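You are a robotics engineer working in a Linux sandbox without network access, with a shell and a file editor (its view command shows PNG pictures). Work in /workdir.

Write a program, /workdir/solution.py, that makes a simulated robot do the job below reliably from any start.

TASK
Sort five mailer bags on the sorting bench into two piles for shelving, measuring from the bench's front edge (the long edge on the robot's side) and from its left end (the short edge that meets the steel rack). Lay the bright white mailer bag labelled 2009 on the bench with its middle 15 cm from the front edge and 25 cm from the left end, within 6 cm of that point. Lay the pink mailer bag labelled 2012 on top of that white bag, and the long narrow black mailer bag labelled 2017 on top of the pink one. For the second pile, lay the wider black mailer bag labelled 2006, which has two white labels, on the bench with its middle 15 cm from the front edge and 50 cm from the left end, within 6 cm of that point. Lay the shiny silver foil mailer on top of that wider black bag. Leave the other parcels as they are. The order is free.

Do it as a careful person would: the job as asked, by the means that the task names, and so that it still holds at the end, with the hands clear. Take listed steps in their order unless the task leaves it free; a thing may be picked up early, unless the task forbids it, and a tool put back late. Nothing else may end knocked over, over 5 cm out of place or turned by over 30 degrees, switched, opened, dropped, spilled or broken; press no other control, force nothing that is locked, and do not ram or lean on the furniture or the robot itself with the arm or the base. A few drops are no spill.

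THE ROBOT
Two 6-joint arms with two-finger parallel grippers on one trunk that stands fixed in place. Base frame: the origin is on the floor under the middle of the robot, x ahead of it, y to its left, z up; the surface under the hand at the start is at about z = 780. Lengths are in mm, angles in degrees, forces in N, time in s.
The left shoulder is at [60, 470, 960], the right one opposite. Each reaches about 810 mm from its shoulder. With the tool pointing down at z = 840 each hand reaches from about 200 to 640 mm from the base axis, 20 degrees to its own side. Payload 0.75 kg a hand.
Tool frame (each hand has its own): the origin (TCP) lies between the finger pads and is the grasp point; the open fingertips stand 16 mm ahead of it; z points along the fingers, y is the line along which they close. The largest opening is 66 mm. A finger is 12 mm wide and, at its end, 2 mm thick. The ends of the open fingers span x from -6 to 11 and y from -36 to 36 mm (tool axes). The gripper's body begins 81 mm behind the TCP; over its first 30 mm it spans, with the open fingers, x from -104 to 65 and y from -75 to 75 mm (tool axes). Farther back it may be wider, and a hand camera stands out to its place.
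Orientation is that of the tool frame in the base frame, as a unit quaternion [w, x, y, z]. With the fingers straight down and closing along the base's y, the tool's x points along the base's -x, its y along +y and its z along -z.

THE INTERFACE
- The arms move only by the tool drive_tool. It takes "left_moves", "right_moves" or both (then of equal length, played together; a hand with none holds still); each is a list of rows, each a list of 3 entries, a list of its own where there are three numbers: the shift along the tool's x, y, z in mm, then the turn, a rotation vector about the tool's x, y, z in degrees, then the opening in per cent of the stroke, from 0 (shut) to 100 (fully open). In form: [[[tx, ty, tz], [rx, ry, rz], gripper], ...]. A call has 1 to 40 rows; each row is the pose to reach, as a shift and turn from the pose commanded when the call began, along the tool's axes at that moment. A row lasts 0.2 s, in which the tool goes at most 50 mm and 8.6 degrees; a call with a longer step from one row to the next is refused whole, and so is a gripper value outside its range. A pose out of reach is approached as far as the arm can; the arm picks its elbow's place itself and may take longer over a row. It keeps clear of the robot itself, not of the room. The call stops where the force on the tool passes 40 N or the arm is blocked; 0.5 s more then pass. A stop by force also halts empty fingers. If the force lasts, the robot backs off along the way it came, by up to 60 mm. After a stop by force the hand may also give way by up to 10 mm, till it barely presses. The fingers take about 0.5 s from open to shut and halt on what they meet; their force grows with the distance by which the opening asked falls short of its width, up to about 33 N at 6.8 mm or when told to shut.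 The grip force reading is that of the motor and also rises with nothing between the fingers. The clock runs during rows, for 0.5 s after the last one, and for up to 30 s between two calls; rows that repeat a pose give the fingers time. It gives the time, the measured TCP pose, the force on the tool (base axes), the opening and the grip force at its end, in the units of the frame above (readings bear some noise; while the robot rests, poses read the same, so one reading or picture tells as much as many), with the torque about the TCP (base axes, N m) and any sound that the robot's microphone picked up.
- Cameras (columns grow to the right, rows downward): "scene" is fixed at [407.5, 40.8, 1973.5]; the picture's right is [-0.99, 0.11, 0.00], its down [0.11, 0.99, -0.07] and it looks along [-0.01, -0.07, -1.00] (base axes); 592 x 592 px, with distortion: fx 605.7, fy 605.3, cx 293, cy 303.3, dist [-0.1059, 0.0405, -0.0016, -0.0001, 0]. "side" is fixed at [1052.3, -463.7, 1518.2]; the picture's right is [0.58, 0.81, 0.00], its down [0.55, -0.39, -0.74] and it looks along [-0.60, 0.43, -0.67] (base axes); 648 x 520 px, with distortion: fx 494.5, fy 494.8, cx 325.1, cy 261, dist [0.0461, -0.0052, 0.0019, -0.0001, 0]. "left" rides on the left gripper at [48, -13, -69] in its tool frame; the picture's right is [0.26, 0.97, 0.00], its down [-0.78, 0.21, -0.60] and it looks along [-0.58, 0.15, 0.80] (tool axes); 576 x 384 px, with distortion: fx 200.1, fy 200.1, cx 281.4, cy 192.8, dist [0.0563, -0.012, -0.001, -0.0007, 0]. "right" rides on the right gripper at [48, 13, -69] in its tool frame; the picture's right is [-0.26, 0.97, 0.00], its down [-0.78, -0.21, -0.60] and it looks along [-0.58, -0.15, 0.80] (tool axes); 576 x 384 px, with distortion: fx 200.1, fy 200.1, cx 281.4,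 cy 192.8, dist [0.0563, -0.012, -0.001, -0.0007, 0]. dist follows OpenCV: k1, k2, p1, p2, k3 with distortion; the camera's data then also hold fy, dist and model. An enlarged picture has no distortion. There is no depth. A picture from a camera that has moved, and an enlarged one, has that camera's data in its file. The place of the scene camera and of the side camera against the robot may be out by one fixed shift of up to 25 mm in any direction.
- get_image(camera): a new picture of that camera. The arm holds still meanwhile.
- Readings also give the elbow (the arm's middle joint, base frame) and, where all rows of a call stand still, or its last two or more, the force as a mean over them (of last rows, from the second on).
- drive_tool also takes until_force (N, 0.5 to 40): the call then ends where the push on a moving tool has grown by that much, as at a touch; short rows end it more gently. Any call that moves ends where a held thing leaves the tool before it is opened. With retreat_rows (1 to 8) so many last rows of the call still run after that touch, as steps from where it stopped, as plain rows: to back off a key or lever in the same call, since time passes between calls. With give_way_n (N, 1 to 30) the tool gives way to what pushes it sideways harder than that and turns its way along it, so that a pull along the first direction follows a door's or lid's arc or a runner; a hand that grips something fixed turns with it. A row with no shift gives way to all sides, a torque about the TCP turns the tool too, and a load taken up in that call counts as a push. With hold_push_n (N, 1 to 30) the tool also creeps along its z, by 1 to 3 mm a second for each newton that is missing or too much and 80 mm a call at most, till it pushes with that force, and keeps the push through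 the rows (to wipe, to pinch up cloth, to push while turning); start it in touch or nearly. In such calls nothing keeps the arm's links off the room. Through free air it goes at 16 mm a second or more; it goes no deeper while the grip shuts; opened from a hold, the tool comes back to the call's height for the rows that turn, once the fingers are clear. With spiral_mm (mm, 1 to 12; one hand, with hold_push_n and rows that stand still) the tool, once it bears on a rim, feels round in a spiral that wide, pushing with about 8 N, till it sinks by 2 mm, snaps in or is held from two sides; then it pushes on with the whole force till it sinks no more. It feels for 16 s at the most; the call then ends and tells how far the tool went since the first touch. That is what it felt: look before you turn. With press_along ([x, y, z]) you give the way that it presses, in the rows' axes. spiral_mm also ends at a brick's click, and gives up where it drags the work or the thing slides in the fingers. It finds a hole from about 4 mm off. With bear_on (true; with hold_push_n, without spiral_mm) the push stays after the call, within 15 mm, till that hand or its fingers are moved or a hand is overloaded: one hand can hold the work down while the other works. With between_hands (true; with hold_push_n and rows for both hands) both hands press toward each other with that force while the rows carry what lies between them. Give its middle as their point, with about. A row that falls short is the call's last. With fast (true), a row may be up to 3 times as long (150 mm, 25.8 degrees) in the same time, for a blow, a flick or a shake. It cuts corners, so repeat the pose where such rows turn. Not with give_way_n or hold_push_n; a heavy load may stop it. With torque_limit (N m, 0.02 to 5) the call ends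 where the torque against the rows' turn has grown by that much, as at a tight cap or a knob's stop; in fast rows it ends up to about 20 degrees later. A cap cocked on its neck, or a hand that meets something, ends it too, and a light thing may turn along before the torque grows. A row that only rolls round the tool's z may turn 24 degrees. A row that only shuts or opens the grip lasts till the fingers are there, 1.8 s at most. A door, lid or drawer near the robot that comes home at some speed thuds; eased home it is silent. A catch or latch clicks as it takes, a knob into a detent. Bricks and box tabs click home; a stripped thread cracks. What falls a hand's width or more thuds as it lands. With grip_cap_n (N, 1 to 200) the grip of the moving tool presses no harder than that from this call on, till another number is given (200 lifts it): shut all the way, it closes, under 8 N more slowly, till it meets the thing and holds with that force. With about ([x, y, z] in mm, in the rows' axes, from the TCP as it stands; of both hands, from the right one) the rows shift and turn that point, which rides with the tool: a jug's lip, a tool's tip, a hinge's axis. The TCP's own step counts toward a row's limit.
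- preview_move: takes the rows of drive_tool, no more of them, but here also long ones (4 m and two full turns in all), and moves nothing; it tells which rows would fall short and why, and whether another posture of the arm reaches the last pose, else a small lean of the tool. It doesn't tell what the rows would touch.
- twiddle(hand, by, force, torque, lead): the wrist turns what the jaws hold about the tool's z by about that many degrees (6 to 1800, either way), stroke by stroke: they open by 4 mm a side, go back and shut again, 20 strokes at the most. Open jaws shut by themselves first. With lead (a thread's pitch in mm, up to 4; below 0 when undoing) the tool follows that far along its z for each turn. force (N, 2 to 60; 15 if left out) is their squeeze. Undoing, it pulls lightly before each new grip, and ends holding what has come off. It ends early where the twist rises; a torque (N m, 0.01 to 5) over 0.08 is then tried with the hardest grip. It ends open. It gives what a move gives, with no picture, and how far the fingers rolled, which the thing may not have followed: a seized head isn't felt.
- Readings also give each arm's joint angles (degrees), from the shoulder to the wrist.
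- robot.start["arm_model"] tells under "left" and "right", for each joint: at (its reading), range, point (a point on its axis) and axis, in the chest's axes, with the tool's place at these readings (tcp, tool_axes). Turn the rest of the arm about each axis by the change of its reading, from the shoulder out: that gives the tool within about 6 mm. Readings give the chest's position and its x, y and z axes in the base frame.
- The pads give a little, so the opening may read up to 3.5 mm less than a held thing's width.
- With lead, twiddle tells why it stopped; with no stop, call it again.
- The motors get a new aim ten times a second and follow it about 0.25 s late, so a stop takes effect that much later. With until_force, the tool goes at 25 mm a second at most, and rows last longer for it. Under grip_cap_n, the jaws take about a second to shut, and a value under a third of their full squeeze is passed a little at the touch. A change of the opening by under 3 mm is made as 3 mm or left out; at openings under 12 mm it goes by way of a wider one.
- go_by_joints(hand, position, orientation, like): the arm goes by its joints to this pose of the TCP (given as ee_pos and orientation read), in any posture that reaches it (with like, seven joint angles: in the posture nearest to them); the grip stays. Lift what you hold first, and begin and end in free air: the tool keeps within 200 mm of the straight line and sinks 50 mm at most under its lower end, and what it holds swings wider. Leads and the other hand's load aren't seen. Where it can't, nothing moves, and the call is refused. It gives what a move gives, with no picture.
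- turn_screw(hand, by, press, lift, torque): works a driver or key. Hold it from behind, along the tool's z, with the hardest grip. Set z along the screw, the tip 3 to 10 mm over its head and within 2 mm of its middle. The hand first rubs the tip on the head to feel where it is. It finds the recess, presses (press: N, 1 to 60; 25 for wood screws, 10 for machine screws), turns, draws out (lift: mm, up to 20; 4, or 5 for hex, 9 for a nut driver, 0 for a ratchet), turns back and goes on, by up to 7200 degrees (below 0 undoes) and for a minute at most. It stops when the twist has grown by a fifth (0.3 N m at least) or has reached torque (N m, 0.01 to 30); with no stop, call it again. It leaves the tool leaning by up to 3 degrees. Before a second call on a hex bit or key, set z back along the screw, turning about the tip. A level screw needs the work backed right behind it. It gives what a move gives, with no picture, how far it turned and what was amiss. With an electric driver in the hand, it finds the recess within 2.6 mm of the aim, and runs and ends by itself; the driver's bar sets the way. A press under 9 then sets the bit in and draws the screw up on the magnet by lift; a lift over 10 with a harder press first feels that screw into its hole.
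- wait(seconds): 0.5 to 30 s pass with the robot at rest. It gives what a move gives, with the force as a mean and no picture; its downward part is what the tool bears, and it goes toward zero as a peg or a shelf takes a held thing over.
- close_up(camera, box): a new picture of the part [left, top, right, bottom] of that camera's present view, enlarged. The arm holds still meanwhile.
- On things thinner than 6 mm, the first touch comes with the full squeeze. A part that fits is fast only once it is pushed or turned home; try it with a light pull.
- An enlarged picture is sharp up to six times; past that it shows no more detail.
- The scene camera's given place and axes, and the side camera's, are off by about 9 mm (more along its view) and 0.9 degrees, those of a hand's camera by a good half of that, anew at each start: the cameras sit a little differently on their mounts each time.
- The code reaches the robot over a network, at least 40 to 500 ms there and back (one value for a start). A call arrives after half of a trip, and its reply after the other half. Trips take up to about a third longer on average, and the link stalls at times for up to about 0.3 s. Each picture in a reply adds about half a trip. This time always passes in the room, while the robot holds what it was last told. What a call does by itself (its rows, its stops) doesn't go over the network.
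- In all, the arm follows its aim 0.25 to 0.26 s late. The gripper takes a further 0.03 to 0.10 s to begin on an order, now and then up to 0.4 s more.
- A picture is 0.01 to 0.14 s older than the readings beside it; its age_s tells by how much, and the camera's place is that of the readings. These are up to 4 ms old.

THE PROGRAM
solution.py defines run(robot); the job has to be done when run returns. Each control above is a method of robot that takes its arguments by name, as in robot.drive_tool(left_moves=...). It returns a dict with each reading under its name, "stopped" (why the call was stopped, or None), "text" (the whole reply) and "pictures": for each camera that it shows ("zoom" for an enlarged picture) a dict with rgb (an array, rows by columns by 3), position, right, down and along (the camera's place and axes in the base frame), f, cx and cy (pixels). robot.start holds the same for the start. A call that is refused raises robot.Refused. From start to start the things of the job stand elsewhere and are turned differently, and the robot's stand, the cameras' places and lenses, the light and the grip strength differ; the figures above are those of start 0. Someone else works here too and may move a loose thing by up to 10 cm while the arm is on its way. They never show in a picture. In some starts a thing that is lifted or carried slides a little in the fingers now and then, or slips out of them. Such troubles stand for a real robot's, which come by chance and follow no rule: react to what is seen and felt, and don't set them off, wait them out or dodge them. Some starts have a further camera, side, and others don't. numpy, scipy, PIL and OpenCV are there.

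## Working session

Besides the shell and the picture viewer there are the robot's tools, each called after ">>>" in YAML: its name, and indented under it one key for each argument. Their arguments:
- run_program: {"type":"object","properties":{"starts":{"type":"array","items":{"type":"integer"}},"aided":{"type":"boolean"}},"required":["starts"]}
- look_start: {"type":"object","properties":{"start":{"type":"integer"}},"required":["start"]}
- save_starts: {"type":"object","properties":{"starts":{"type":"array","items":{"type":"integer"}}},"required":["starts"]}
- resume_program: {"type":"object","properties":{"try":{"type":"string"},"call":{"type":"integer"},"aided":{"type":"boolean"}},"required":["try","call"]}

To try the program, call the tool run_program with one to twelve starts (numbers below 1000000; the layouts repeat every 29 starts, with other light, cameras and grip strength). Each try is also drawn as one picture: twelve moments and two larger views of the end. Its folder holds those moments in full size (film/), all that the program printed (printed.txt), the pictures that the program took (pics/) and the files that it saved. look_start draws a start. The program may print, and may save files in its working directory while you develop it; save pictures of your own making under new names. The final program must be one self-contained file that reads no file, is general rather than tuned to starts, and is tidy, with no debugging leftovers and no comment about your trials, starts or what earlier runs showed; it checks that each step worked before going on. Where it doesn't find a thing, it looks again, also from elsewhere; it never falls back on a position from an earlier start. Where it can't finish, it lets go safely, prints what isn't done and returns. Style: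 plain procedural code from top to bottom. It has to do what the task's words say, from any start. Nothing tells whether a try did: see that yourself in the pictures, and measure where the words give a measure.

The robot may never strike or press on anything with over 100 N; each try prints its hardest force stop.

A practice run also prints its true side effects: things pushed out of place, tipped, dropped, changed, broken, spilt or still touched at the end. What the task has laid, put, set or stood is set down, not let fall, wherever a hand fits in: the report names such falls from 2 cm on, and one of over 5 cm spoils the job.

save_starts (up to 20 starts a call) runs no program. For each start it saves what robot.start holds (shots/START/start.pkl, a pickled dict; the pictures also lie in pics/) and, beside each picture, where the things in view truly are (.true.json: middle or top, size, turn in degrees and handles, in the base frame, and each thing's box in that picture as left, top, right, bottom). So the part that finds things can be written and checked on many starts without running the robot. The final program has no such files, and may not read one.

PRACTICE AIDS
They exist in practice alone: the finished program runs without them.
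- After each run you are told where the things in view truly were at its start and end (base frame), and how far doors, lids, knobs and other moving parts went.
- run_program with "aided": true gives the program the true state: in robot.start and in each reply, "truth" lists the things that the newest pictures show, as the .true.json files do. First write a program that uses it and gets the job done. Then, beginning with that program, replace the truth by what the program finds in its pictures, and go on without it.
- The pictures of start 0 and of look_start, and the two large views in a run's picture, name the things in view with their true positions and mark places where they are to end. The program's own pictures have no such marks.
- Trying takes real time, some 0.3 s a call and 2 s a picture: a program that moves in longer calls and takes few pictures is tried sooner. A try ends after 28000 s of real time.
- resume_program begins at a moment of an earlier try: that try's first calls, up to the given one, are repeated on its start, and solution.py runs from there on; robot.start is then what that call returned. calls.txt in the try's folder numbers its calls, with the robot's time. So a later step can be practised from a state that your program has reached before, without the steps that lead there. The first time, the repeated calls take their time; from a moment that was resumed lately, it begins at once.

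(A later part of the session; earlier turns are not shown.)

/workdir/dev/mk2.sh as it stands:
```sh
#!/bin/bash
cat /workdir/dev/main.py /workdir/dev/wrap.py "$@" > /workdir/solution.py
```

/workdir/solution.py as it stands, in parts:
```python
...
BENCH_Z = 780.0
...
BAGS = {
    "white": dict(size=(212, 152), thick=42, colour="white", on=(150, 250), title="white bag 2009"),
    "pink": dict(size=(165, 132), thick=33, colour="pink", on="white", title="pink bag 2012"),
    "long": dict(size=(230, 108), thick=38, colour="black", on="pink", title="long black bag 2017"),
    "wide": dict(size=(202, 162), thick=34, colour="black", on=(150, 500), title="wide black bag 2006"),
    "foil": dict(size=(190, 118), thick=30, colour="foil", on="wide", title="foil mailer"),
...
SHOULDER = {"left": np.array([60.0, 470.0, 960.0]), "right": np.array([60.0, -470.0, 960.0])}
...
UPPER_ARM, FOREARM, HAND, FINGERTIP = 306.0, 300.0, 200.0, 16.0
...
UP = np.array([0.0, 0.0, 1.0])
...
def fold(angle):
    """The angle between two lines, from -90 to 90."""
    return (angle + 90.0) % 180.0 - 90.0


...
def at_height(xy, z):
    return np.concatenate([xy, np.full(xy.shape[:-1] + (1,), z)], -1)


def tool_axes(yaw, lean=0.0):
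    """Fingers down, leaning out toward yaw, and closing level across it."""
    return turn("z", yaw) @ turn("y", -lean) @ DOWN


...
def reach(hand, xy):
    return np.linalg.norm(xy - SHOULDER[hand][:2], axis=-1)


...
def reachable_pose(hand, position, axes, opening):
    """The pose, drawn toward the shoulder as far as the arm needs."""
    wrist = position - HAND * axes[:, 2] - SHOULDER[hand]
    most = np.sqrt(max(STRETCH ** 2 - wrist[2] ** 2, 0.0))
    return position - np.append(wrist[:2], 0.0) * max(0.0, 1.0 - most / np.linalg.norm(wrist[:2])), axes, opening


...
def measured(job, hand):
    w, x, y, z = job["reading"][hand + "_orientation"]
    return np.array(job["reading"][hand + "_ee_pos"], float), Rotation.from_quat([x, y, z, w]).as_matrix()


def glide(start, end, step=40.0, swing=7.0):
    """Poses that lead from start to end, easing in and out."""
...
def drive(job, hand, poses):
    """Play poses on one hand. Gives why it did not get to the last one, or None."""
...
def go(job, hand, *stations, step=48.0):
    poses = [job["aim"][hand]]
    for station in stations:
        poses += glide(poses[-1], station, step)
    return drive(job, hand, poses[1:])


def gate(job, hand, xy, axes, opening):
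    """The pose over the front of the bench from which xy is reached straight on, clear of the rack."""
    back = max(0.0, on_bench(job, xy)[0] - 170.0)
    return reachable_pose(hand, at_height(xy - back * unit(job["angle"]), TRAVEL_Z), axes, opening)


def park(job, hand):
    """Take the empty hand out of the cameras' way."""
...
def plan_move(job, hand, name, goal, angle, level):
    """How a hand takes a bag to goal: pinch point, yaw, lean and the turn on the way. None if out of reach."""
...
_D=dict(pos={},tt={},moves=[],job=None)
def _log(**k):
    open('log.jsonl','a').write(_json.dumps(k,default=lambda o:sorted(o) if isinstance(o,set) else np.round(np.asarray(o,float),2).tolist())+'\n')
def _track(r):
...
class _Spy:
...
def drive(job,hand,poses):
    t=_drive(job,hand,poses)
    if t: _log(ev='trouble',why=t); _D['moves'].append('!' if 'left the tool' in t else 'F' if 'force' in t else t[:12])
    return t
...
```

View /workdir/dev/sheet.png

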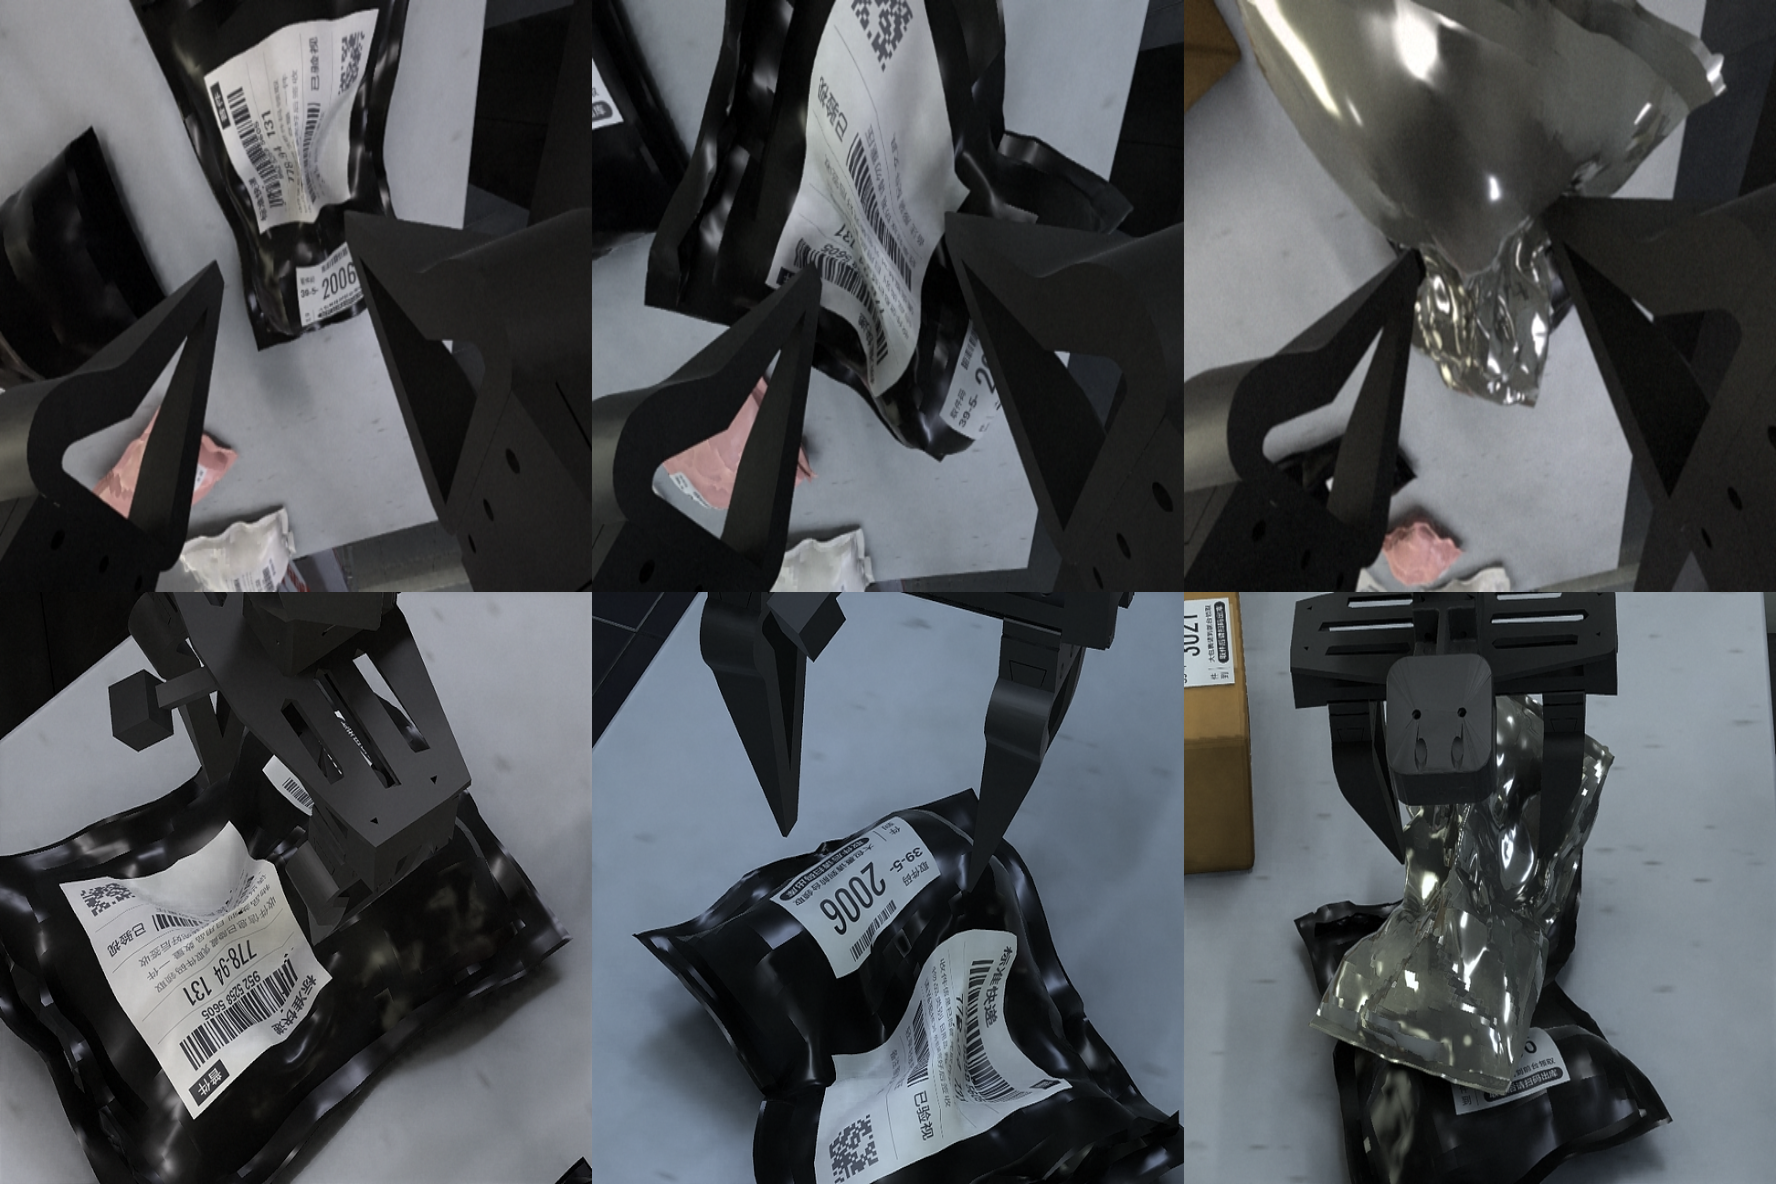

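```bash
cd /workdir && cat > dev/exp2.py <<'EOF'

# ======== release / re-pinch experiment ========
STRATS={
 'h60':dict(low=17,rel=0,op=60,up=30,op2=60),
 'h60w':dict(low=17,rel=0,op=60,up=30,op2=100),
 'r60w':dict(low=6,rel=18,op=60,up=16,op2=100),
 'h75':dict(low=17,rel=0,op=75,up=30,op2=75),
}
REP=[(8.,100),(10.,100),(12.,100),(10.,65),(12.,65)]
def _tb(n): return np.array(_D['pos'][n],float)
def _cycle(job,hand,name,goal,angle,level,sn,k,lv0=0.,rep=(12.5,100)):
    S=STRATS[sn]; R=job['robot']; _D['cur']=name
    for n in BAGS: job['bags'][n]['at']=_tb(n)[:2]
    b=job['bags'][name]; b['level']=lv0; before={n:_tb(n) for n in BAGS}
    move=plan_move(job,hand,name,goal,angle,level)
    if not move: return 'N'
    axes,pinch,end_axes=move['axes'],move['pinch'],move['end_axes']
    tips=BENCH_Z-FINGERTIP*axes[2,2]; W=rep[1]
    go(job,hand,reachable_pose(hand,at_height(pinch,tips+160),axes,W))
    bottom=tips+np.interp(reach(hand,pinch),(330,560),(6,1)); z=bottom+0.85*b['level']; steps=[]
    for _ in range(5):
        go(job,hand,(at_height(pinch,z),axes,W),step=25.)
        F=job['reading'][hand+'_contact_force'][2]; steps.append((z-780,job['reading'][hand+'_ee_pos'][2]-780,F))
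        d=min(2.5*(rep[0]+0.5-F),z-bottom+5)
        if d<3: break
        z-=d
    pressed=job['aim'][hand][0]; carry=tips+(max(level,lv0)+68 if level or lv0 else 30)
    al=lambda xy,f: reachable_pose(hand,at_height(xy,carry+np.interp(reach(hand,xy),(360,690),(15,45))),f,0)
    lifted,arrived=al(pinch,axes),al(move['place'],end_axes)
    lowered=(at_height(move['place'],tips+level+S['low']),end_axes,0)
    poses=[(pressed+0.3*(r%2)*UP,axes,0) for r in range(3)]
    poses+=glide(poses[-1],lifted)+[lifted]+glide(lifted,arrived)+glide(arrived,lowered,30.)
    if S['rel']: poses+=[lowered,(lowered[0]+S['rel']/2*UP,end_axes,0),(lowered[0]+S['rel']*UP,end_axes,0)]
    tr=drive(job,hand,poses)
    if not tr: b['angle']+=move['spin']
    st=lambda: dict(bag=_tb(name),p=job['reading'][hand+'_ee_pos'],F=job['reading'][hand+'_contact_force'],op=job['reading'][hand+'_opening'])
    a=st()
    drive(job,hand,[(*job['aim'][hand][:2],S['op'])]); c=st()
    p,ax,o=job['aim'][hand]
    go(job,hand,(p-S['up']*ax[:,2],ax,o),step=25.); m=st()
    if S['op2']!=S['op']: drive(job,hand,[(*job['aim'][hand][:2],S['op2'])])
    m2=st(); o=S['op2']
    go(job,hand,reachable_pose(hand,p-40*ax[:,2]+45*UP,ax,o),step=25.); e=st()
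    ride=not tr and e['bag'][2]-c['bag'][2]>10
    if ride:
        for o in (100 if o<100 else 50,20,100): drive(job,hand,[(*job['aim'][hand][:2],o)])
    b['level']=level
    _log(ev='rel',k=k,name=name,level=level,lv0=lv0,rep=rep,steps=steps,s=sn,tr=tr,a=a,c=c,m=m,m2=m2,e=e,goal=goal,ride=bool(ride),hand=hand,before=before,after={n:_tb(n) for n in BAGS})
    return 'R' if ride else '!' if tr else '.'
def run(robot):
    _track(robot.start); R=_Spy(robot)
    DIM={'white':83,'pink':103,'long':0,'wide':87,'foil':0}
    job=dict(robot=R,reading=robot.start,aim={},shift=np.zeros(3),order=list(BAGS),set_down=set(),tries=dict.fromkeys(BAGS,0),bags={})
    for h in SHOULDER: job['aim'][h]=(*measured(job,h),100)
    for h in SHOULDER: park(job,h)
    R.get_image(camera='scene')
    job['corner']=c0=_D['c0']; job['angle']=0.
    for n in BAGS:
        t=_D['tt'][n]; job['bags'][n]=dict(at=_tb(n)[:2],angle=fold(t['yaw']+DIM[n]),level=0.)
    rng=np.random.default_rng(int(abs(_tb('white')[0]*7+_tb('foil')[0]*13+robot.start['left_ee_pos'][0]*10)))
    out=''; names=list(STRATS); cnt=[0]
    def do(hand,name,goal,angle,level,lv0=0.):
        nonlocal out
        rep=REP[rng.integers(len(REP))] if lv0 else (12.5,100)
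        out+=_cycle(job,hand,name,goal,angle,level,names[rng.integers(len(names))],cnt[0],lv0,rep); cnt[0]+=1
    def on(x,b): return np.linalg.norm(_tb(x)[:2]-_tb(b)[:2])<85 and _tb(x)[2]>_tb(b)[2]+8
    def far(spots,name): return max(spots,key=lambda s:min(np.linalg.norm(s-_tb(n)[:2]) for n in BAGS if n!=name))
    ang=lambda n:job['bags'][n]['angle']
    lvl=lambda n:max(0.,_tb(n)[2]-780-16)
    T1,T2=c0+[150,-250],c0+[150,-500]
    go(job,'left',gate(job,'left',_tb('white')[:2],tool_axes(-10.),100))
    do('left','white',T1,90.,0.); do('left','pink',_tb('white')[:2],ang('white'),42.); park(job,'left')
    go(job,'right',gate(job,'right',_tb('long')[:2],tool_axes(30.),100))
    do('right','long',c0+[175,-430],ang('long'),0.); park(job,'right')
    go(job,'left',gate(job,'left',T1,tool_axes(-40.),100))
    spots=[T1,c0+[150,-440],c0+[130,-75]]
    for _ in range(11):
        if on('long','pink') or on('long','white'): do('left','long',far(spots,'long'),0.,0.,lvl('long'))
        elif not on('pink','white'): do('left','pink',_tb('white')[:2],ang('white'),42.,lvl('pink') if lvl('pink')>8 else 0.)
        elif rng.random()<0.3: do('left','pink',far(spots,'pink'),ang('pink'),0.,lvl('pink'))
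        else: do('left','long',_tb('pink')[:2],ang('pink'),75.,lvl('long') if lvl('long')>8 else 0.)
    park(job,'left'); out+=' '
    if min(np.linalg.norm(_tb(n)[:2]-T2) for n in ('long','pink','white'))<170: T2=T2+[-10,-200]; spots=[T2,T2+[20,-210]]
    else: spots=[T2,T2+[10,-215]]
    go(job,'right',gate(job,'right',T2,tool_axes(30.),100))
    do('right','wide',T2,90.,0.)
    for _ in range(9):
        if on('foil','wide'): do('right','foil',far(spots,'foil'),ang('foil'),0.,lvl('foil'))
        else: do('right','foil',_tb('wide')[:2],ang('wide'),34.,lvl('foil') if lvl('foil')>8 else 0.)
    park(job,'right')
    print(out)
EOF
dev/mk2.sh dev/exp2.py; python3 -m py_compile solution.py
```

```text
(no output)
```

>>> run_program:
  starts: [0,1,2,3,4,5,6,8,14,19,21,24]
  aided: true

```text
start 0: the program ran to its end; ended at 428 s after 194 calls; force stops 0; side effects: mailer bag was let fall 4 cm into its place; picture: runs/019_start0/film.png
truly, at the start (base frame, mm): mailer bag middle [625.0, 263.0, 807.0], turned 90.0 degrees; sorting bench front top [365.0, -450.0, 780.0], turned -90.0 degrees; mailer bag middle [618.0, 68.0, 800.0], turned -90.0 degrees; mailer bag middle [665.0, -131.0, 805.0], turned -179.0 degrees; mailer bag middle [379.0, -301.0, 803.0], turned 0.0 degrees; foil mailer middle [599.0, -306.0, 799.0], turned -10.0 degrees; parcel box middle [740.0, 680.0, 1179.0], turned -92.0 degrees
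truly, at the end (base frame, mm): mailer bag middle [362.0, 163.0, 795.0]; sorting bench front top [365.0, -450.0, 780.0], turned -90.0 degrees; mailer bag middle [375.0, 163.0, 827.0]; mailer bag middle [391.0, 245.0, 810.0]; mailer bag middle [379.0, -154.0, 794.0]; foil mailer middle [380.0, -146.0, 834.0]; parcel box middle [610.0, -615.0, 810.0], turned -94.0 degrees; parcel box middle [600.0, -475.0, 815.0], turned -84.0 degrees
truly, parts that move: flat kitchen scale tare button slides from 0 (shut) to 2 (open) mm: -0 at the start, -0 to -0 on the way, -0 at the end
........R.!..! !.........

start 1: the program ran to its end; ended at 420 s after 193 calls; force stops 0; side effects: mailer was dropped, not set down; mailer bag was let fall 5 cm into its place; mailer bag was let fall 12 cm into its place; picture: runs/019_start1/film.png
truly, at the start (base frame, mm): mailer bag middle [622.0, 178.0, 807.0], turned -90.0 degrees; sorting bench front top [365.0, -550.0, 780.0], turned -90.0 degrees; mailer bag middle [635.0, -69.0, 800.0], turned -98.0 degrees; mailer bag middle [683.0, -242.0, 805.0], turned 1.0 degrees; mailer bag middle [379.0, -401.0, 803.0], turned 0.0 degrees; foil mailer middle [601.0, -390.0, 799.0], turned 0.0 degrees; parcel box middle [600.0, -575.0, 815.0], turned -84.0 degrees; parcel box middle [740.0, 580.0, 1179.0], turned -92.0 degrees
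truly, at the end (base frame, mm): mailer bag middle [400.0, 59.0, 793.0]; sorting bench front top [365.0, -550.0, 780.0], turned -90.0 degrees; mailer bag middle [402.0, 76.0, 829.0]; mailer bag middle [280.0, 85.0, 798.0]; mailer bag middle [358.0, -410.0, 795.0]; foil mailer middle [392.0, -206.0, 801.0]; parcel box middle [600.0, -575.0, 815.0], turned -84.0 degrees; parcel box middle [610.0, -715.0, 810.0], turned -94.0 degrees
truly, parts that move: flat kitchen scale tare button slides from 0 (shut) to 2 (open) mm: -0 at the start, -0 to -0 on the way, -0 at the end
......!!...!!! ..........

start 2: the program ran to its end; ended at 460 s after 193 calls; force stops 0; side effects: mailer bag was let fall 5 cm into its place; picture: runs/019_start2/film.png
truly, at the start (base frame, mm): mailer bag middle [580.0, 355.0, 807.0], turned 93.0 degrees; sorting bench front top [315.0, -400.0, 780.0], turned -90.0 degrees; mailer bag middle [568.0, 118.0, 800.0], turned -90.0 degrees; mailer bag middle [553.0, -57.0, 805.0], turned -175.0 degrees; mailer bag middle [329.0, -251.0, 803.0], turned 0.0 degrees; foil mailer middle [585.0, -238.0, 799.0], turned -174.0 degrees; parcel box middle [690.0, 730.0, 1179.0], turned -92.0 degrees
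truly, at the end (base frame, mm): mailer bag middle [338.0, 203.0, 795.0]; sorting bench front top [315.0, -400.0, 780.0], turned -90.0 degrees; mailer bag middle [345.0, 9.0, 796.0]; mailer bag middle [325.0, 379.0, 800.0]; mailer bag middle [318.0, -264.0, 796.0]; foil mailer middle [332.0, -265.0, 830.0]; parcel box middle [560.0, -565.0, 810.0], turned -94.0 degrees; parcel box middle [550.0, -425.0, 815.0], turned -84.0 degrees
truly, parts that move: flat kitchen scale tare button slides from 0 (shut) to 2 (open) mm: -0 at the start, -0 to -0 on the way, -0 at the end
.............. ..........

start 3: the program ran to its end; ended at 443 s after 196 calls; force stops 0; side effects: none; picture: runs/019_start3/film.png
truly, at the start (base frame, mm): mailer bag middle [622.0, 278.0, 807.0], turned -90.0 degrees; sorting bench front top [365.0, -450.0, 780.0], turned -90.0 degrees; mailer bag middle [633.0, 82.0, 800.0], turned 99.0 degrees; mailer bag middle [616.0, -124.0, 805.0], turned 0.0 degrees; mailer bag middle [379.0, -301.0, 803.0], turned 0.0 degrees; foil mailer middle [602.0, -302.0, 799.0], turned 174.0 degrees; parcel box middle [600.0, -475.0, 815.0], turned -84.0 degrees; parcel box middle [740.0, 680.0, 1179.0], turned -92.0 degrees
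truly, at the end (base frame, mm): mailer bag middle [383.0, 154.0, 795.0]; sorting bench front top [365.0, -450.0, 780.0], turned -90.0 degrees; mailer bag middle [387.0, 151.0, 834.0]; mailer bag middle [365.0, -57.0, 797.0]; mailer bag middle [351.0, -306.0, 794.0]; foil mailer middle [348.0, -311.0, 828.0]; parcel box middle [610.0, -615.0, 810.0], turned -94.0 degrees; parcel box middle [600.0, -475.0, 815.0], turned -84.0 degrees
truly, parts that move: flat kitchen scale tare button slides from 0 (shut) to 2 (open) mm: -0 at the start, -0 to -0 on the way, -0 at the end
.!....!!!..... ..!!R.....

start 4: the program ran to its end; ended at 415 s after 186 calls; force stops 0; side effects: none; picture: runs/019_start4/film.png
truly, at the start (base frame, mm): mailer bag middle [622.0, 278.0, 807.0], turned -90.0 degrees; sorting bench front top [365.0, -450.0, 780.0], turned -90.0 degrees; mailer bag middle [610.0, 75.0, 800.0], turned -90.0 degrees; mailer bag middle [616.0, -124.0, 805.0], turned 0.0 degrees; mailer bag middle [411.0, -315.0, 803.0], turned 180.0 degrees; foil mailer middle [629.0, -270.0, 799.0], turned 177.0 degrees; parcel box middle [600.0, -475.0, 815.0], turned -84.0 degrees; parcel box middle [740.0, 680.0, 1179.0], turned -92.0 degrees
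truly, at the end (base frame, mm): mailer bag middle [404.0, 185.0, 794.0]; sorting bench front top [365.0, -450.0, 780.0], turned -90.0 degrees; mailer bag middle [328.0, 328.0, 797.0]; mailer bag middle [389.0, -51.0, 798.0]; mailer bag middle [364.0, -307.0, 796.0]; foil mailer middle [374.0, -305.0, 830.0]; parcel box middle [610.0, -615.0, 810.0], turned -94.0 degrees; parcel box middle [600.0, -475.0, 815.0], turned -84.0 degrees
truly, parts that move: flat kitchen scale tare button slides from 0 (shut) to 2 (open) mm: -0 at the start, -0 to -0 on the way, -0 at the end
.............. ..........

start 5: the program ran to its end; ended at 427 s after 184 calls; force stops 0; side effects: mailer bag was let fall 3 cm into its place; picture: runs/019_start5/film.png
truly, at the start (base frame, mm): mailer bag middle [620.0, 258.0, 807.0], turned -85.0 degrees; sorting bench front top [365.0, -450.0, 780.0], turned -90.0 degrees; mailer bag middle [613.0, 42.0, 800.0], turned 0.0 degrees; mailer bag middle [616.0, -124.0, 805.0], turned 0.0 degrees; mailer bag middle [370.0, -307.0, 803.0], turned 89.0 degrees; foil mailer middle [601.0, -290.0, 799.0], turned 0.0 degrees; parcel box middle [740.0, 680.0, 1179.0], turned -92.0 degrees
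truly, at the end (base frame, mm): mailer bag middle [387.0, 158.0, 794.0]; sorting bench front top [365.0, -450.0, 780.0], turned -90.0 degrees; mailer bag middle [403.0, 156.0, 827.0]; mailer bag middle [373.0, -6.0, 798.0]; mailer bag middle [376.0, -298.0, 795.0]; foil mailer middle [369.0, -284.0, 828.0]; parcel box middle [610.0, -615.0, 810.0], turned -94.0 degrees; parcel box middle [600.0, -475.0, 815.0], turned -84.0 degrees
truly, parts that move: flat kitchen scale tare button slides from 0 (shut) to 2 (open) mm: -0 at the start, -0 to -0 on the way, -0 at the end
.......R...!!! ..........

start 6: the program ran to its end; ended at 435 s after 199 calls; force stops 0; side effects: mailer was dropped, not set down; mailer was dropped, not set down; mailer bag was let fall 5 cm into its place; mailer bag was let fall 5 cm into its place; picture: runs/019_start6/film.png
truly, at the start (base frame, mm): mailer bag middle [598.0, 289.0, 807.0], turned 103.0 degrees; sorting bench front top [365.0, -450.0, 780.0], turned -90.0 degrees; mailer bag middle [631.0, 55.0, 800.0], turned 1.0 degrees; mailer bag middle [677.0, -136.0, 805.0], turned -180.0 degrees; mailer bag middle [379.0, -301.0, 803.0], turned 0.0 degrees; foil mailer middle [623.0, -304.0, 799.0], turned 178.0 degrees; parcel box middle [740.0, 680.0, 1179.0], turned -92.0 degrees
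truly, at the end (base frame, mm): mailer bag middle [380.0, 143.0, 793.0]; sorting bench front top [365.0, -450.0, 780.0], turned -90.0 degrees; mailer bag middle [443.0, 130.0, 811.0]; mailer bag middle [488.0, 128.0, 820.0]; mailer bag middle [397.0, -284.0, 794.0]; foil mailer middle [395.0, -95.0, 798.0]; parcel box middle [610.0, -615.0, 810.0], turned -94.0 degrees; parcel box middle [600.0, -475.0, 815.0], turned -84.0 degrees
truly, parts that move: flat kitchen scale tare button slides from 0 (shut) to 2 (open) mm: -0 at the start, -0 to -0 on the way, -0 at the end
....!.!!!...!. .R...R.R..

start 8: the program ran to its end; ended at 449 s after 191 calls; force stops 0; side effects: mailer was dropped, not set down; mailer bag was let fall 4 cm into its place; picture: runs/019_start8/film.png
truly, at the start (base frame, mm): mailer bag middle [592.0, 309.0, 807.0], turned 99.0 degrees; sorting bench front top [365.0, -450.0, 780.0], turned -90.0 degrees; mailer bag middle [631.0, 58.0, 800.0], turned -87.0 degrees; mailer bag middle [643.0, -129.0, 805.0], turned -164.0 degrees; mailer bag middle [391.0, -300.0, 803.0], turned -178.0 degrees; foil mailer middle [601.0, -290.0, 799.0], turned 0.0 degrees; parcel box middle [600.0, -475.0, 815.0], turned -84.0 degrees; parcel box middle [740.0, 680.0, 1179.0], turned -92.0 degrees
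truly, at the end (base frame, mm): mailer bag middle [380.0, 156.0, 795.0]; sorting bench front top [365.0, -450.0, 780.0], turned -90.0 degrees; mailer bag middle [380.0, 160.0, 834.0]; mailer bag middle [373.0, 157.0, 863.0]; mailer bag middle [352.0, -125.0, 795.0]; foil mailer middle [364.0, -121.0, 827.0]; parcel box middle [610.0, -615.0, 810.0], turned -94.0 degrees; parcel box middle [600.0, -475.0, 815.0], turned -84.0 degrees
truly, parts that move: flat kitchen scale tare button slides from 0 (shut) to 2 (open) mm: -0 at the start, -0 to -0 on the way, -0 at the end
.R.!!.!!...... ..........

start 14: the program ran to its end; ended at 437 s after 188 calls; force stops 0; side effects: mailer is still touched; mailer was dropped, not set down; mailer bag was let fall 4 cm into its place; mailer bag was let fall 5 cm into its place; picture: runs/019_start14/film.png
truly, at the start (base frame, mm): mailer bag middle [553.0, 329.0, 807.0], turned -81.0 degrees; sorting bench front top [315.0, -400.0, 780.0], turned -90.0 degrees; mailer bag middle [577.0, 117.0, 800.0], turned 83.0 degrees; mailer bag middle [552.0, -59.0, 805.0], turned 6.0 degrees; mailer bag middle [329.0, -251.0, 803.0], turned 0.0 degrees; foil mailer middle [551.0, -240.0, 799.0], turned 0.0 degrees; parcel box middle [550.0, -425.0, 815.0], turned -84.0 degrees
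truly, at the end (base frame, mm): mailer bag middle [330.0, 203.0, 795.0]; sorting bench front top [315.0, -400.0, 780.0], turned -90.0 degrees; mailer bag middle [257.0, 221.0, 808.0]; mailer bag middle [238.0, 223.0, 827.0]; mailer bag middle [332.0, -58.0, 796.0]; foil mailer middle [339.0, -61.0, 828.0]; parcel box middle [560.0, -565.0, 810.0], turned -94.0 degrees; parcel box middle [550.0, -425.0, 815.0], turned -84.0 degrees
.............. ..........

start 19: the program ran to its end; ended at 459 s after 185 calls; force stops 0; side effects: mailer was dropped, not set down; mailer bag was let fall 12 cm into its place; picture: runs/019_start19/film.png
truly, at the start (base frame, mm): mailer bag middle [618.0, 323.0, 807.0], turned -86.0 degrees; sorting bench front top [365.0, -450.0, 780.0], turned -90.0 degrees; mailer bag middle [630.0, 105.0, 800.0], turned -13.0 degrees; mailer bag middle [650.0, -108.0, 805.0], turned 176.0 degrees; mailer bag middle [379.0, -301.0, 803.0], turned 0.0 degrees; foil mailer middle [601.0, -290.0, 799.0], turned 0.0 degrees; parcel box middle [740.0, 680.0, 1179.0], turned -92.0 degrees
truly, at the end (base frame, mm): mailer bag middle [362.0, 154.0, 794.0]; sorting bench front top [365.0, -450.0, 780.0], turned -90.0 degrees; mailer bag middle [446.0, 143.0, 809.0]; mailer bag middle [370.0, -6.0, 803.0]; mailer bag middle [386.0, -292.0, 795.0]; foil mailer middle [402.0, -296.0, 828.0]; parcel box middle [610.0, -615.0, 810.0], turned -94.0 degrees; parcel box middle [600.0, -475.0, 815.0], turned -84.0 degrees
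truly, parts that move: flat kitchen scale tare button slides from 0 (shut) to 2 (open) mm: -0 at the start, -0 to -0 on the way, -0 at the end
.....!..!!.!!! ..........

start 21: the program ran to its end; ended at 414 s after 189 calls; force stops 0; side effects: none; picture: runs/019_start21/film.png
truly, at the start (base frame, mm): mailer bag middle [617.0, 304.0, 807.0], turned -84.0 degrees; sorting bench front top [365.0, -450.0, 780.0], turned -90.0 degrees; mailer bag middle [618.0, 68.0, 800.0], turned -90.0 degrees; mailer bag middle [615.0, -139.0, 805.0], turned -177.0 degrees; mailer bag middle [363.0, -258.0, 803.0], turned -95.0 degrees; foil mailer middle [628.0, -294.0, 799.0], turned -170.0 degrees
truly, at the end (base frame, mm): mailer bag middle [390.0, 147.0, 795.0]; sorting bench front top [365.0, -450.0, 780.0], turned -90.0 degrees; mailer bag middle [376.0, 148.0, 826.0]; mailer bag middle [374.0, 135.0, 849.0]; mailer bag middle [358.0, -108.0, 794.0]; foil mailer middle [353.0, -108.0, 827.0]; parcel box middle [610.0, -615.0, 810.0], turned -94.0 degrees; parcel box middle [600.0, -475.0, 815.0], turned -84.0 degrees
truly, parts that move: flat kitchen scale tare button slides from 0 (shut) to 2 (open) mm: -0 at the start, -0 to -0 on the way, -0 at the end
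.RR........... ..........

start 24: the program ran to its end; ended at 454 s after 193 calls; force stops 0; side effects: foil mailer was let fall 5 cm into its place; picture: runs/019_start24/film.png
truly, at the start (base frame, mm): mailer bag middle [576.0, 367.0, 807.0], turned 81.0 degrees; sorting bench front top [315.0, -400.0, 780.0], turned -90.0 degrees; mailer bag middle [568.0, 118.0, 800.0], turned -90.0 degrees; mailer bag middle [592.0, -67.0, 805.0], turned 174.0 degrees; mailer bag middle [331.0, -198.0, 803.0], turned -7.0 degrees; foil mailer middle [585.0, -222.0, 799.0], turned -175.0 degrees; parcel box middle [550.0, -425.0, 815.0], turned -84.0 degrees
truly, at the end (base frame, mm): mailer bag middle [488.0, 325.0, 795.0]; sorting bench front top [315.0, -400.0, 780.0], turned -90.0 degrees; mailer bag middle [486.0, 315.0, 836.0]; mailer bag middle [340.0, 15.0, 798.0]; mailer bag middle [337.0, -250.0, 795.0]; foil mailer middle [340.0, -242.0, 831.0]; parcel box middle [560.0, -565.0, 810.0], turned -94.0 degrees; parcel box middle [550.0, -425.0, 815.0], turned -84.0 degrees
truly, parts that move: flat kitchen scale tare button slides from 0 (shut) to 2 (open) mm: -0 at the start, -0 to -0 on the way, -0 at the end
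!....!........ .R........
```

```bash
cd /workdir && cat > dev/rel2.py <<'EOF'
import sys,json,glob,numpy as np,collections
E=[]
for d in sorted(glob.glob(sys.argv[1])):
    for l in open(d+'/log.jsonl'):
        e=json.loads(l)
        if e['ev']=='rel': e['d']=d[9:]; E.append(e)
BASE={'long':'pink','pink':'white','foil':'wide'}
def double(e):
    b=BASE.get(e['name'])
    return bool(b and e['lv0'] and np.linalg.norm(np.array(e['after'][b][:2])-e['before'][b][:2])>70)
G=collections.defaultdict(list)
for e in E:
    if not e['tr'] and not double(e): G[(e['s'],e['level']>0)].append(e)
for k in sorted(G):
    L=G[k]; A=lambda f:np.array([f(e) for e in L]); ok=~A(lambda e:e['ride'])
    drag=A(lambda e:np.array(e['e']['bag'][:2])-e['a']['bag'][:2])[ok]; dn=np.linalg.norm(drag,axis=1)
    fall=A(lambda e:max(e[x]['bag'][2] for x in('a','c','m','m2'))-e['e']['bag'][2])[ok]
    print(f"{str(k):18s} n{len(L):3d} ride {(~ok).sum():2d} | F {np.median(A(lambda e:e['a']['F'][2])):4.1f} tcp-bag {np.median(A(lambda e:e['a']['p'][2]-e['a']['bag'][2])):4.1f} up {np.median(A(lambda e:e['m']['p'][2]-e['c']['p'][2])):4.1f} | drag med {np.median(dn):4.1f} p90 {np.percentile(dn,90):4.1f} max {dn.max():4.1f} | fall med {np.median(fall):4.1f} p90 {np.percentile(fall,90):4.1f} max {fall.max():4.1f}")
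for e in E:
    if e['ride']: print('RIDE',e['d'],e['k'],e['name'],e['s'],f"lv{e['lv0']:.0f}>{e['level']:.0f}",'dbl' if double(e) else '',' '.join(f"{x}:z{e[x]['p'][2]-780:.0f}/b{e[x]['bag'][2]-780:.0f}/op{e[x]['op']:.0f}/F{e[x]['F'][2]:.0f}" for x in('a','c','m','m2','e')))
G=collections.defaultdict(list)
for e in E:
    if e['lv0']>25: G[(e['name'],tuple(e['rep']))].append('D' if double(e) else '!' if e['tr'] or np.linalg.norm(np.array(e['after'][e['name']][:2])-e['goal'])>70 else '.')
for k in sorted(G): print(k,''.join(sorted(G[k])))
G=collections.defaultdict(list)
for e in E:
    if e['lv0']<=25: G[(e['name'],e['level']>0)].append('!' if e['tr'] else '.')
for k in sorted(G): print(k,''.join(G[k]))
EOF
python3 dev/rel2.py 'runs/019_*'
```

```text
('h60', False)     n 36 ride  1 | F  6.7 tcp-bag  9.7 up 10.4 | drag med  8.9 p90 17.7 max 25.3 | fall med  6.0 p90 16.6 max 26.0
('h60', True)      n 23 ride  1 | F  5.8 tcp-bag 11.3 up  9.8 | drag med  6.6 p90 21.5 max 55.0 | fall med  8.5 p90 26.8 max 67.0
('h60w', False)    n 33 ride  0 | F  7.2 tcp-bag  6.5 up 13.6 | drag med  7.3 p90 20.1 max 44.7 | fall med  8.0 p90 15.4 max 19.0
('h60w', True)     n 24 ride  1 | F  5.2 tcp-bag 11.9 up  9.9 | drag med  7.1 p90 13.3 max 30.0 | fall med 11.0 p90 19.8 max 31.0
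('h75', False)     n 28 ride  1 | F  6.0 tcp-bag  9.2 up 15.9 | drag med  8.2 p90 17.6 max 25.1 | fall med  6.0 p90 14.0 max 17.0
('h75', True)      n 41 ride  1 | F  6.1 tcp-bag 10.3 up 12.0 | drag med  8.9 p90 17.5 max 30.1 | fall med  8.0 p90 16.4 max 53.0
('r60w', False)    n 23 ride  0 | F -2.4 tcp-bag  9.4 up  8.5 | drag med  6.4 p90 30.5 max 35.1 | fall med  3.0 p90  8.0 max  9.0
('r60w', True)     n 32 ride  2 | F -6.0 tcp-bag  9.9 up  9.0 | drag med  5.7 p90 14.4 max 42.0 | fall med  4.5 p90 10.0 max 54.0
RIDE start0 8 long h60w lv63>0 dbl a:z34/b44/op5/F9 c:z34/b46/op39/F1 m:z34/b47/op39/F-4 m2:z34/b47/op65/F1 e:z74/b57/op66/F-10
RIDE start21 1 pink r60w lv0>42  a:z64/b57/op6/F-2 c:z64/b54/op39/F1 m:z70/b56/op40/F-7 m2:z70/b55/op65/F1 e:z131/b82/op66/F-8
RIDE start21 2 long h60 lv0>0  a:z29/b24/op7/F7 c:z29/b21/op37/F6 m:z29/b20/op38/F-8 m2:z29/b20/op38/F-8 e:z80/b68/op38/F-12
RIDE start24 15 foil h75 lv0>34  a:z67/b59/op4/F8 c:z65/b53/op49/F5 m:z81/b65/op50/F-10 m2:z81/b65/op50/F-10 e:z137/b121/op50/F-10
RIDE start3 18 foil h75 lv17>0  a:z38/b23/op1/F6 c:z36/b20/op49/F4 m:z52/b36/op49/F-11 m2:z52/b36/op49/F-11 e:z106/b91/op49/F-11
RIDE start5 7 long h60 lv0>75  a:z106/b95/op9/F6 c:z106/b83/op40/F6 m:z114/b83/op40/F-10 m2:z114/b83/op40/F-10 e:z166/b128/op40/F-11
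RIDE start6 15 foil h60w lv0>34  a:z66/b53/op2/F7 c:z64/b53/op39/F6 m:z71/b54/op40/F-8 m2:z71/b54/op65/F-7 e:z123/b103/op65/F-9
RIDE start6 19 foil h75 lv37>0 dbl a:z38/b46/op7/F14 c:z33/b49/op48/F8 m:z37/b51/op50/F-9 m2:z37/b51/op50/F-9 e:z91/b88/op50/F-9
RIDE start6 21 foil h75 lv34>0 dbl a:z39/b45/op5/F14 c:z40/b46/op49/F1 m:z44/b48/op50/F0 m2:z44/b48/op50/F0 e:z89/b82/op50/F-8
RIDE start8 1 pink r60w lv0>42  a:z68/b56/op6/F-1 c:z68/b56/op38/F-1 m:z74/b58/op40/F-6 m2:z76/b58/op63/F-5 e:z132/b103/op64/F-10
('foil', (8.0, 100)) .............D
('foil', (10.0, 65)) .....
('foil', (10.0, 100)) ............DDD
('foil', (12.0, 65)) !.....D
('foil', (12.0, 100)) .........D
('long', (8.0, 100)) !!.....
('long', (10.0, 65)) !!!!....DD
('long', (10.0, 100)) ....DDD
('long', (12.0, 65)) !.......
('long', (12.0, 100)) !....DD
('pink', (8.0, 100)) !.
('pink', (10.0, 65)) !.....
('pink', (10.0, 100)) ....
('pink', (12.0, 65)) !...
('pink', (12.0, 100)) !..
('foil', False) !.
('foil', True) .......................................................
('long', False) ..!...........
('long', True) ....!!.....!!!..................!!.!..!!.!..
('pink', False) !..!
('pink', True) ..!....!.....!.........!............
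('white', False) ......!.....
('wide', False) !...........
```

```bash
cd /workdir && python3 - <<'EOF'
import json,numpy as np,re
R=lambda v:','.join(f'{x:.0f}' for x in v)
for s in (8,3,14,24,0):
    print('start',s)
    for l in open(f'/workdir/runs/019_start{s}/log.jsonl'):
        e=json.loads(l)
        if e['ev']=='rel' and (e['hand']=='left' or e['tr'] or e['ride']):
            n=e['name']; mv=[f"{o}:{R(np.array(e['after'][o])-e['before'][o])}" for o in e['after'] if o!=n and np.linalg.norm(np.array(e['after'][o])-e['before'][o])>25]
            print(' ',e['k'],n,f"lv{e['lv0']:.0f}>{e['level']:.0f}",'F%.0f'%e['steps'][-1][2],('SLIP '+re.search(r'row (\d+)',e['tr']).group(1) if e['tr'] and 'row' in e['tr'] else e['tr'] or ''),'RIDE' if e['ride'] else '',f"tcp z{e['a']['p'][2]-780:.0f} op{e['a']['op']} bag z{e['a']['bag'][2]-780:.0f} > z{e['after'][n][2]-780:.0f} off {R(np.array(e['after'][n][:2])-e['goal'])}",*mv)
EOF
python3 dev/lg.py runs/017_start18 38 62 dp | cut -c1-190
```

```text
start 8
  0 white lv0>0 F17   tcp z33 op8.3 bag z20 > z17 off -6,-6
  1 pink lv0>42 F14  RIDE tcp z68 op5.8 bag z56 > z38 off -68,-13
  3 long lv0>75 F14 SLIP 12  tcp z170 op0.0 bag z31 > z31 off 40,-113
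  4 long lv15>75 F10 SLIP 14  tcp z171 op0.0 bag z24 > z24 off 21,-117
  5 long lv0>75 F10   tcp z118 op6.4 bag z99 > z67 off -14,3
  6 long lv51>0 F10 SLIP 23  tcp z169 op0.0 bag z18 > z18 off -37,23
  7 long lv0>75 F11 SLIP 8  tcp z148 op0.0 bag z17 > z17 off 43,-157
  8 pink lv11>42 F12   tcp z78 op0.0 bag z62 > z62 off -3,-10
  9 pink lv46>0 F10   tcp z41 op1.6 bag z23 > z20 off -5,-5
  10 pink lv0>42 F13   tcp z84 op2.2 bag z64 > z58 off 2,-3
  11 long lv0>75 F11   tcp z114 op1.9 bag z90 > z88 off 8,-3
  12 long lv72>0 F11   tcp z42 op1.3 bag z21 > z18 off -2,1
  13 long lv0>75 F7   tcp z117 op2.2 bag z93 > z83 off -8,0
start 3
  0 white lv0>0 F15   tcp z32 op6.3 bag z18 > z17 off 3,-1
  1 pink lv0>42 F14 SLIP 21  tcp z129 op0.0 bag z57 > z57 off 19,-6
  3 pink lv41>0 F13   tcp z32 op1.8 bag z19 > z17 off 4,-4
  4 pink lv0>42 F12   tcp z66 op3.8 bag z59 > z58 off 2,10
  5 long lv0>75 F14   tcp z110 op1.8 bag z91 > z82 off 22,13
  6 long lv66>0 F11 SLIP 29  tcp z38 op0.0 bag z18 > z76 off -9,-14
  7 long lv60>75 F9 SLIP 7  tcp z123 op0.3 bag z17 > z17 off -25,-216
  8 pink lv35>0 F12 SLIP 21  tcp z30 op0.0 bag z21 > z16 off -5,9
  9 pink lv0>42 F9   tcp z71 op5.6 bag z62 > z54 off -2,13
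  10 pink lv38>0 F8   tcp z32 op7.0 bag z26 > z21 off 3,2
  11 pink lv0>42 F9   tcp z80 op5.2 bag z71 > z54 off 15,-4
  12 pink lv38>0 F10   tcp z39 op3.8 bag z34 > z24 off 0,-4
  13 pink lv0>42 F10   tcp z72 op4.2 bag z62 > z54 off 4,-3
  16 foil lv28>0 F11 SLIP 9  tcp z116 op0.0 bag z40 > z40 off -82,208
  17 foil lv24>0 F12 SLIP 9  tcp z115 op0.0 bag z33 > z33 off -95,214
  18 foil lv17>0 F13  RIDE tcp z38 op0.7 bag z23 > z16 off -57,0
start 14
  0 white lv0>0 F16   tcp z34 op5.0 bag z21 > z17 off -2,0
  1 pink lv0>42 F12   tcp z67 op5.4 bag z58 > z57 off -1,-12
  3 pink lv40>0 F11   tcp z34 op2.5 bag z26 > z18 off 5,4
  4 pink lv0>42 F13   tcp z68 op2.5 bag z58 > z56 off -3,1
  5 long lv0>75 F15   tcp z109 op2.5 bag z94 > z86 off -7,-10
  6 long lv70>0 F11   tcp z23 op6.5 bag z22 > z17 off -3,8
  7 long lv0>75 F14   tcp z99 op8.6 bag z88 > z84 off -10,-8
  8 long lv68>0 F10   tcp z24 op4.3 bag z26 > z18 off -7,6 pink:-51,14,-15
  9 long lv0>75 F16   tcp z101 op6.8 bag z93 > z57 off -25,6
  10 long lv41>0 F13   tcp z30 op3.6 bag z20 > z17 off 1,-16
  11 long lv0>75 F15   tcp z109 op6.8 bag z102 > z49 off -26,1
  12 long lv33>0 F10   tcp z33 op2.5 bag z18 > z16 off 3,-22
  13 long lv0>75 F15   tcp z108 op6.8 bag z100 > z47 off -19,3
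start 24
  0 white lv0>0 F16 SLIP 13  tcp z53 op0.0 bag z19 > z17 off 154,126
  1 pink lv0>42 F12   tcp z84 op2.7 bag z69 > z59 off -1,11
  3 long lv0>75 F12   tcp z108 op1.6 bag z87 > z75 off -30,-19
  4 long lv59>0 F12   tcp z32 op6.5 bag z35 > z18 off 4,-3
  5 pink lv38>0 F13 SLIP 14  tcp z126 op0.0 bag z18 > z18 off 69,44
  6 pink lv0>42 F12   tcp z75 op3.0 bag z60 > z55 off 7,-2
  7 pink lv39>0 F10   tcp z39 op3.8 bag z26 > z16 off 8,-14
  8 pink lv0>42 F11   tcp z82 op2.2 bag z65 > z52 off 14,18
  9 long lv0>75 F8   tcp z116 op6.5 bag z102 > z83 off -1,6
  10 long lv67>0 F10   tcp z39 op6.2 bag z49 > z43 off 9,-13 pink:-157,-338,-37
  11 long lv27>0 F10   tcp z45 op6.2 bag z40 > z44 off 2,-17 pink:-8,190,0
  12 long lv28>0 F12   tcp z39 op4.6 bag z36 > z18 off 5,5
  13 pink lv0>42 F12   tcp z76 op5.7 bag z62 > z56 off -2,-11
  15 foil lv0>34 F12  RIDE tcp z67 op4.3 bag z59 > z47 off 7,-36
start 0
  0 white lv0>0 F14   tcp z31 op3.2 bag z22 > z19 off -22,8
  1 pink lv0>42 F13   tcp z72 op2.2 bag z58 > z57 off 10,1
  3 pink lv40>0 F12   tcp z34 op2.2 bag z28 > z23 off 13,-4
  4 pink lv0>42 F12   tcp z69 op1.6 bag z58 > z52 off 13,5
  5 long lv0>75 F12   tcp z108 op0.8 bag z87 > z84 off -4,0
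  6 long lv68>0 F11   tcp z33 op3.2 bag z26 > z19 off -8,-9
  7 long lv0>75 F11   tcp z109 op8.9 bag z98 > z79 off 2,9
  8 long lv63>0 F11  RIDE tcp z34 op4.6 bag z44 > z47 off -1,11 pink:21,-192,-32
  9 long lv31>0 F11   tcp z36 op3.0 bag z23 > z18 off 4,-2
  10 pink lv0>42 F14 SLIP 13  tcp z130 op0.0 bag z26 > z26 off 25,-137
  11 pink lv10>42 F9   tcp z84 op1.6 bag z72 > z52 off 10,2
  12 long lv0>75 F10   tcp z122 op3.5 bag z111 > z44 off 15,78
  13 long lv28>0 F12 SLIP 7  tcp z117 op0.0 bag z30 > z30 off 6,285
  14 wide lv0>0 F17 SLIP 13  tcp z66 op0.0 bag z16 > z16 off 6,-47
     38 t91.8 l rows14 g100 p249,639,1017 F-7,-7,-7 op66.1 j0,81,-0 bag 339,203,839 
  PLAN right long 414,-1 lv0 pinch 573,-67 yaw 18 lean 21 spin 0
     41 t102.3 r rows25 g100 p553,-81,912 F-22,-19,-4 op65.8 j-8,70,24 bag 566,-74,805 
     42 t104.8 r rows7 g100 p570,-69,799 F1,0,1 op65.8 j-10,59,26 bag 530,14,796 stopped in row 7 (right hand): the force on the tool passed its limit 
     44 t107.4 r rows5 g100 p555,-76,862 F8,7,-7 op65.8 j-9,66,26 bag 530,14,796 
     45 t112.1 r rows20 g100 p249,-639,1013 F-8,8,-8 op65.8 j2,81,-2 bag 530,14,796 
  PLAN left long 340,205 lv75 pinch 537,20 yaw -33 lean 21 spin -16
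     48 t122.6 l rows25 g100 p520,35,913 F-20,18,-3 op66.1 j-5,69,12 bag 530,14,796 
     49 t124.7 l rows7 g100 p537,18,808 F-1,-0,13 op65.8 j-5,57,13 bag 535,10,799 
     51 t132.1 l rows21 g0 p341,204,881 F0,-1,11 op4.6 j4,30,-10 bag 339,204,869 
     52 t133.4 l rows1 g100 p341,205,879 F3,-1,9 op62.1 j4,30,-11 bag 338,202,867 
     53 t135.1 l rows5 g100 p328,218,943 F0,-3,-9 op66.1 j3,45,-10 bag 340,222,869 
     54 t139.1 l rows17 g100 p248,638,1018 F-6,-6,-7 op66.1 j0,82,-1 bag 340,222,868 
  PLAN right wide 339,-45 lv0 pinch 327,-250 yaw 79 lean 0 spin 8
     57 t148.5 r rows21 g100 p328,-250,956 F2,0,7 op65.8 j0,70,-40 bag 329,-251,803 
     58 t150.9 r rows9 g100 p330,-248,808 F3,4,15 op65.0 j0,42,-40 bag 330,-250,798 
     60 t157.5 r rows15 g0 p346,-38,808 F0,-1,14 op6.4 j0,64,-31 bag 343,-40,799 
     61 t159.6 r rows1 g100 p346,-38,808 F3,4,1 op62.6 j0,64,-31 bag 350,-37,798 
     62 t161.3 r rows5 g100 p341,-44,855 F-0,-1,-10 op65.0 j0,75,-31 bag 344,-45,835 
```

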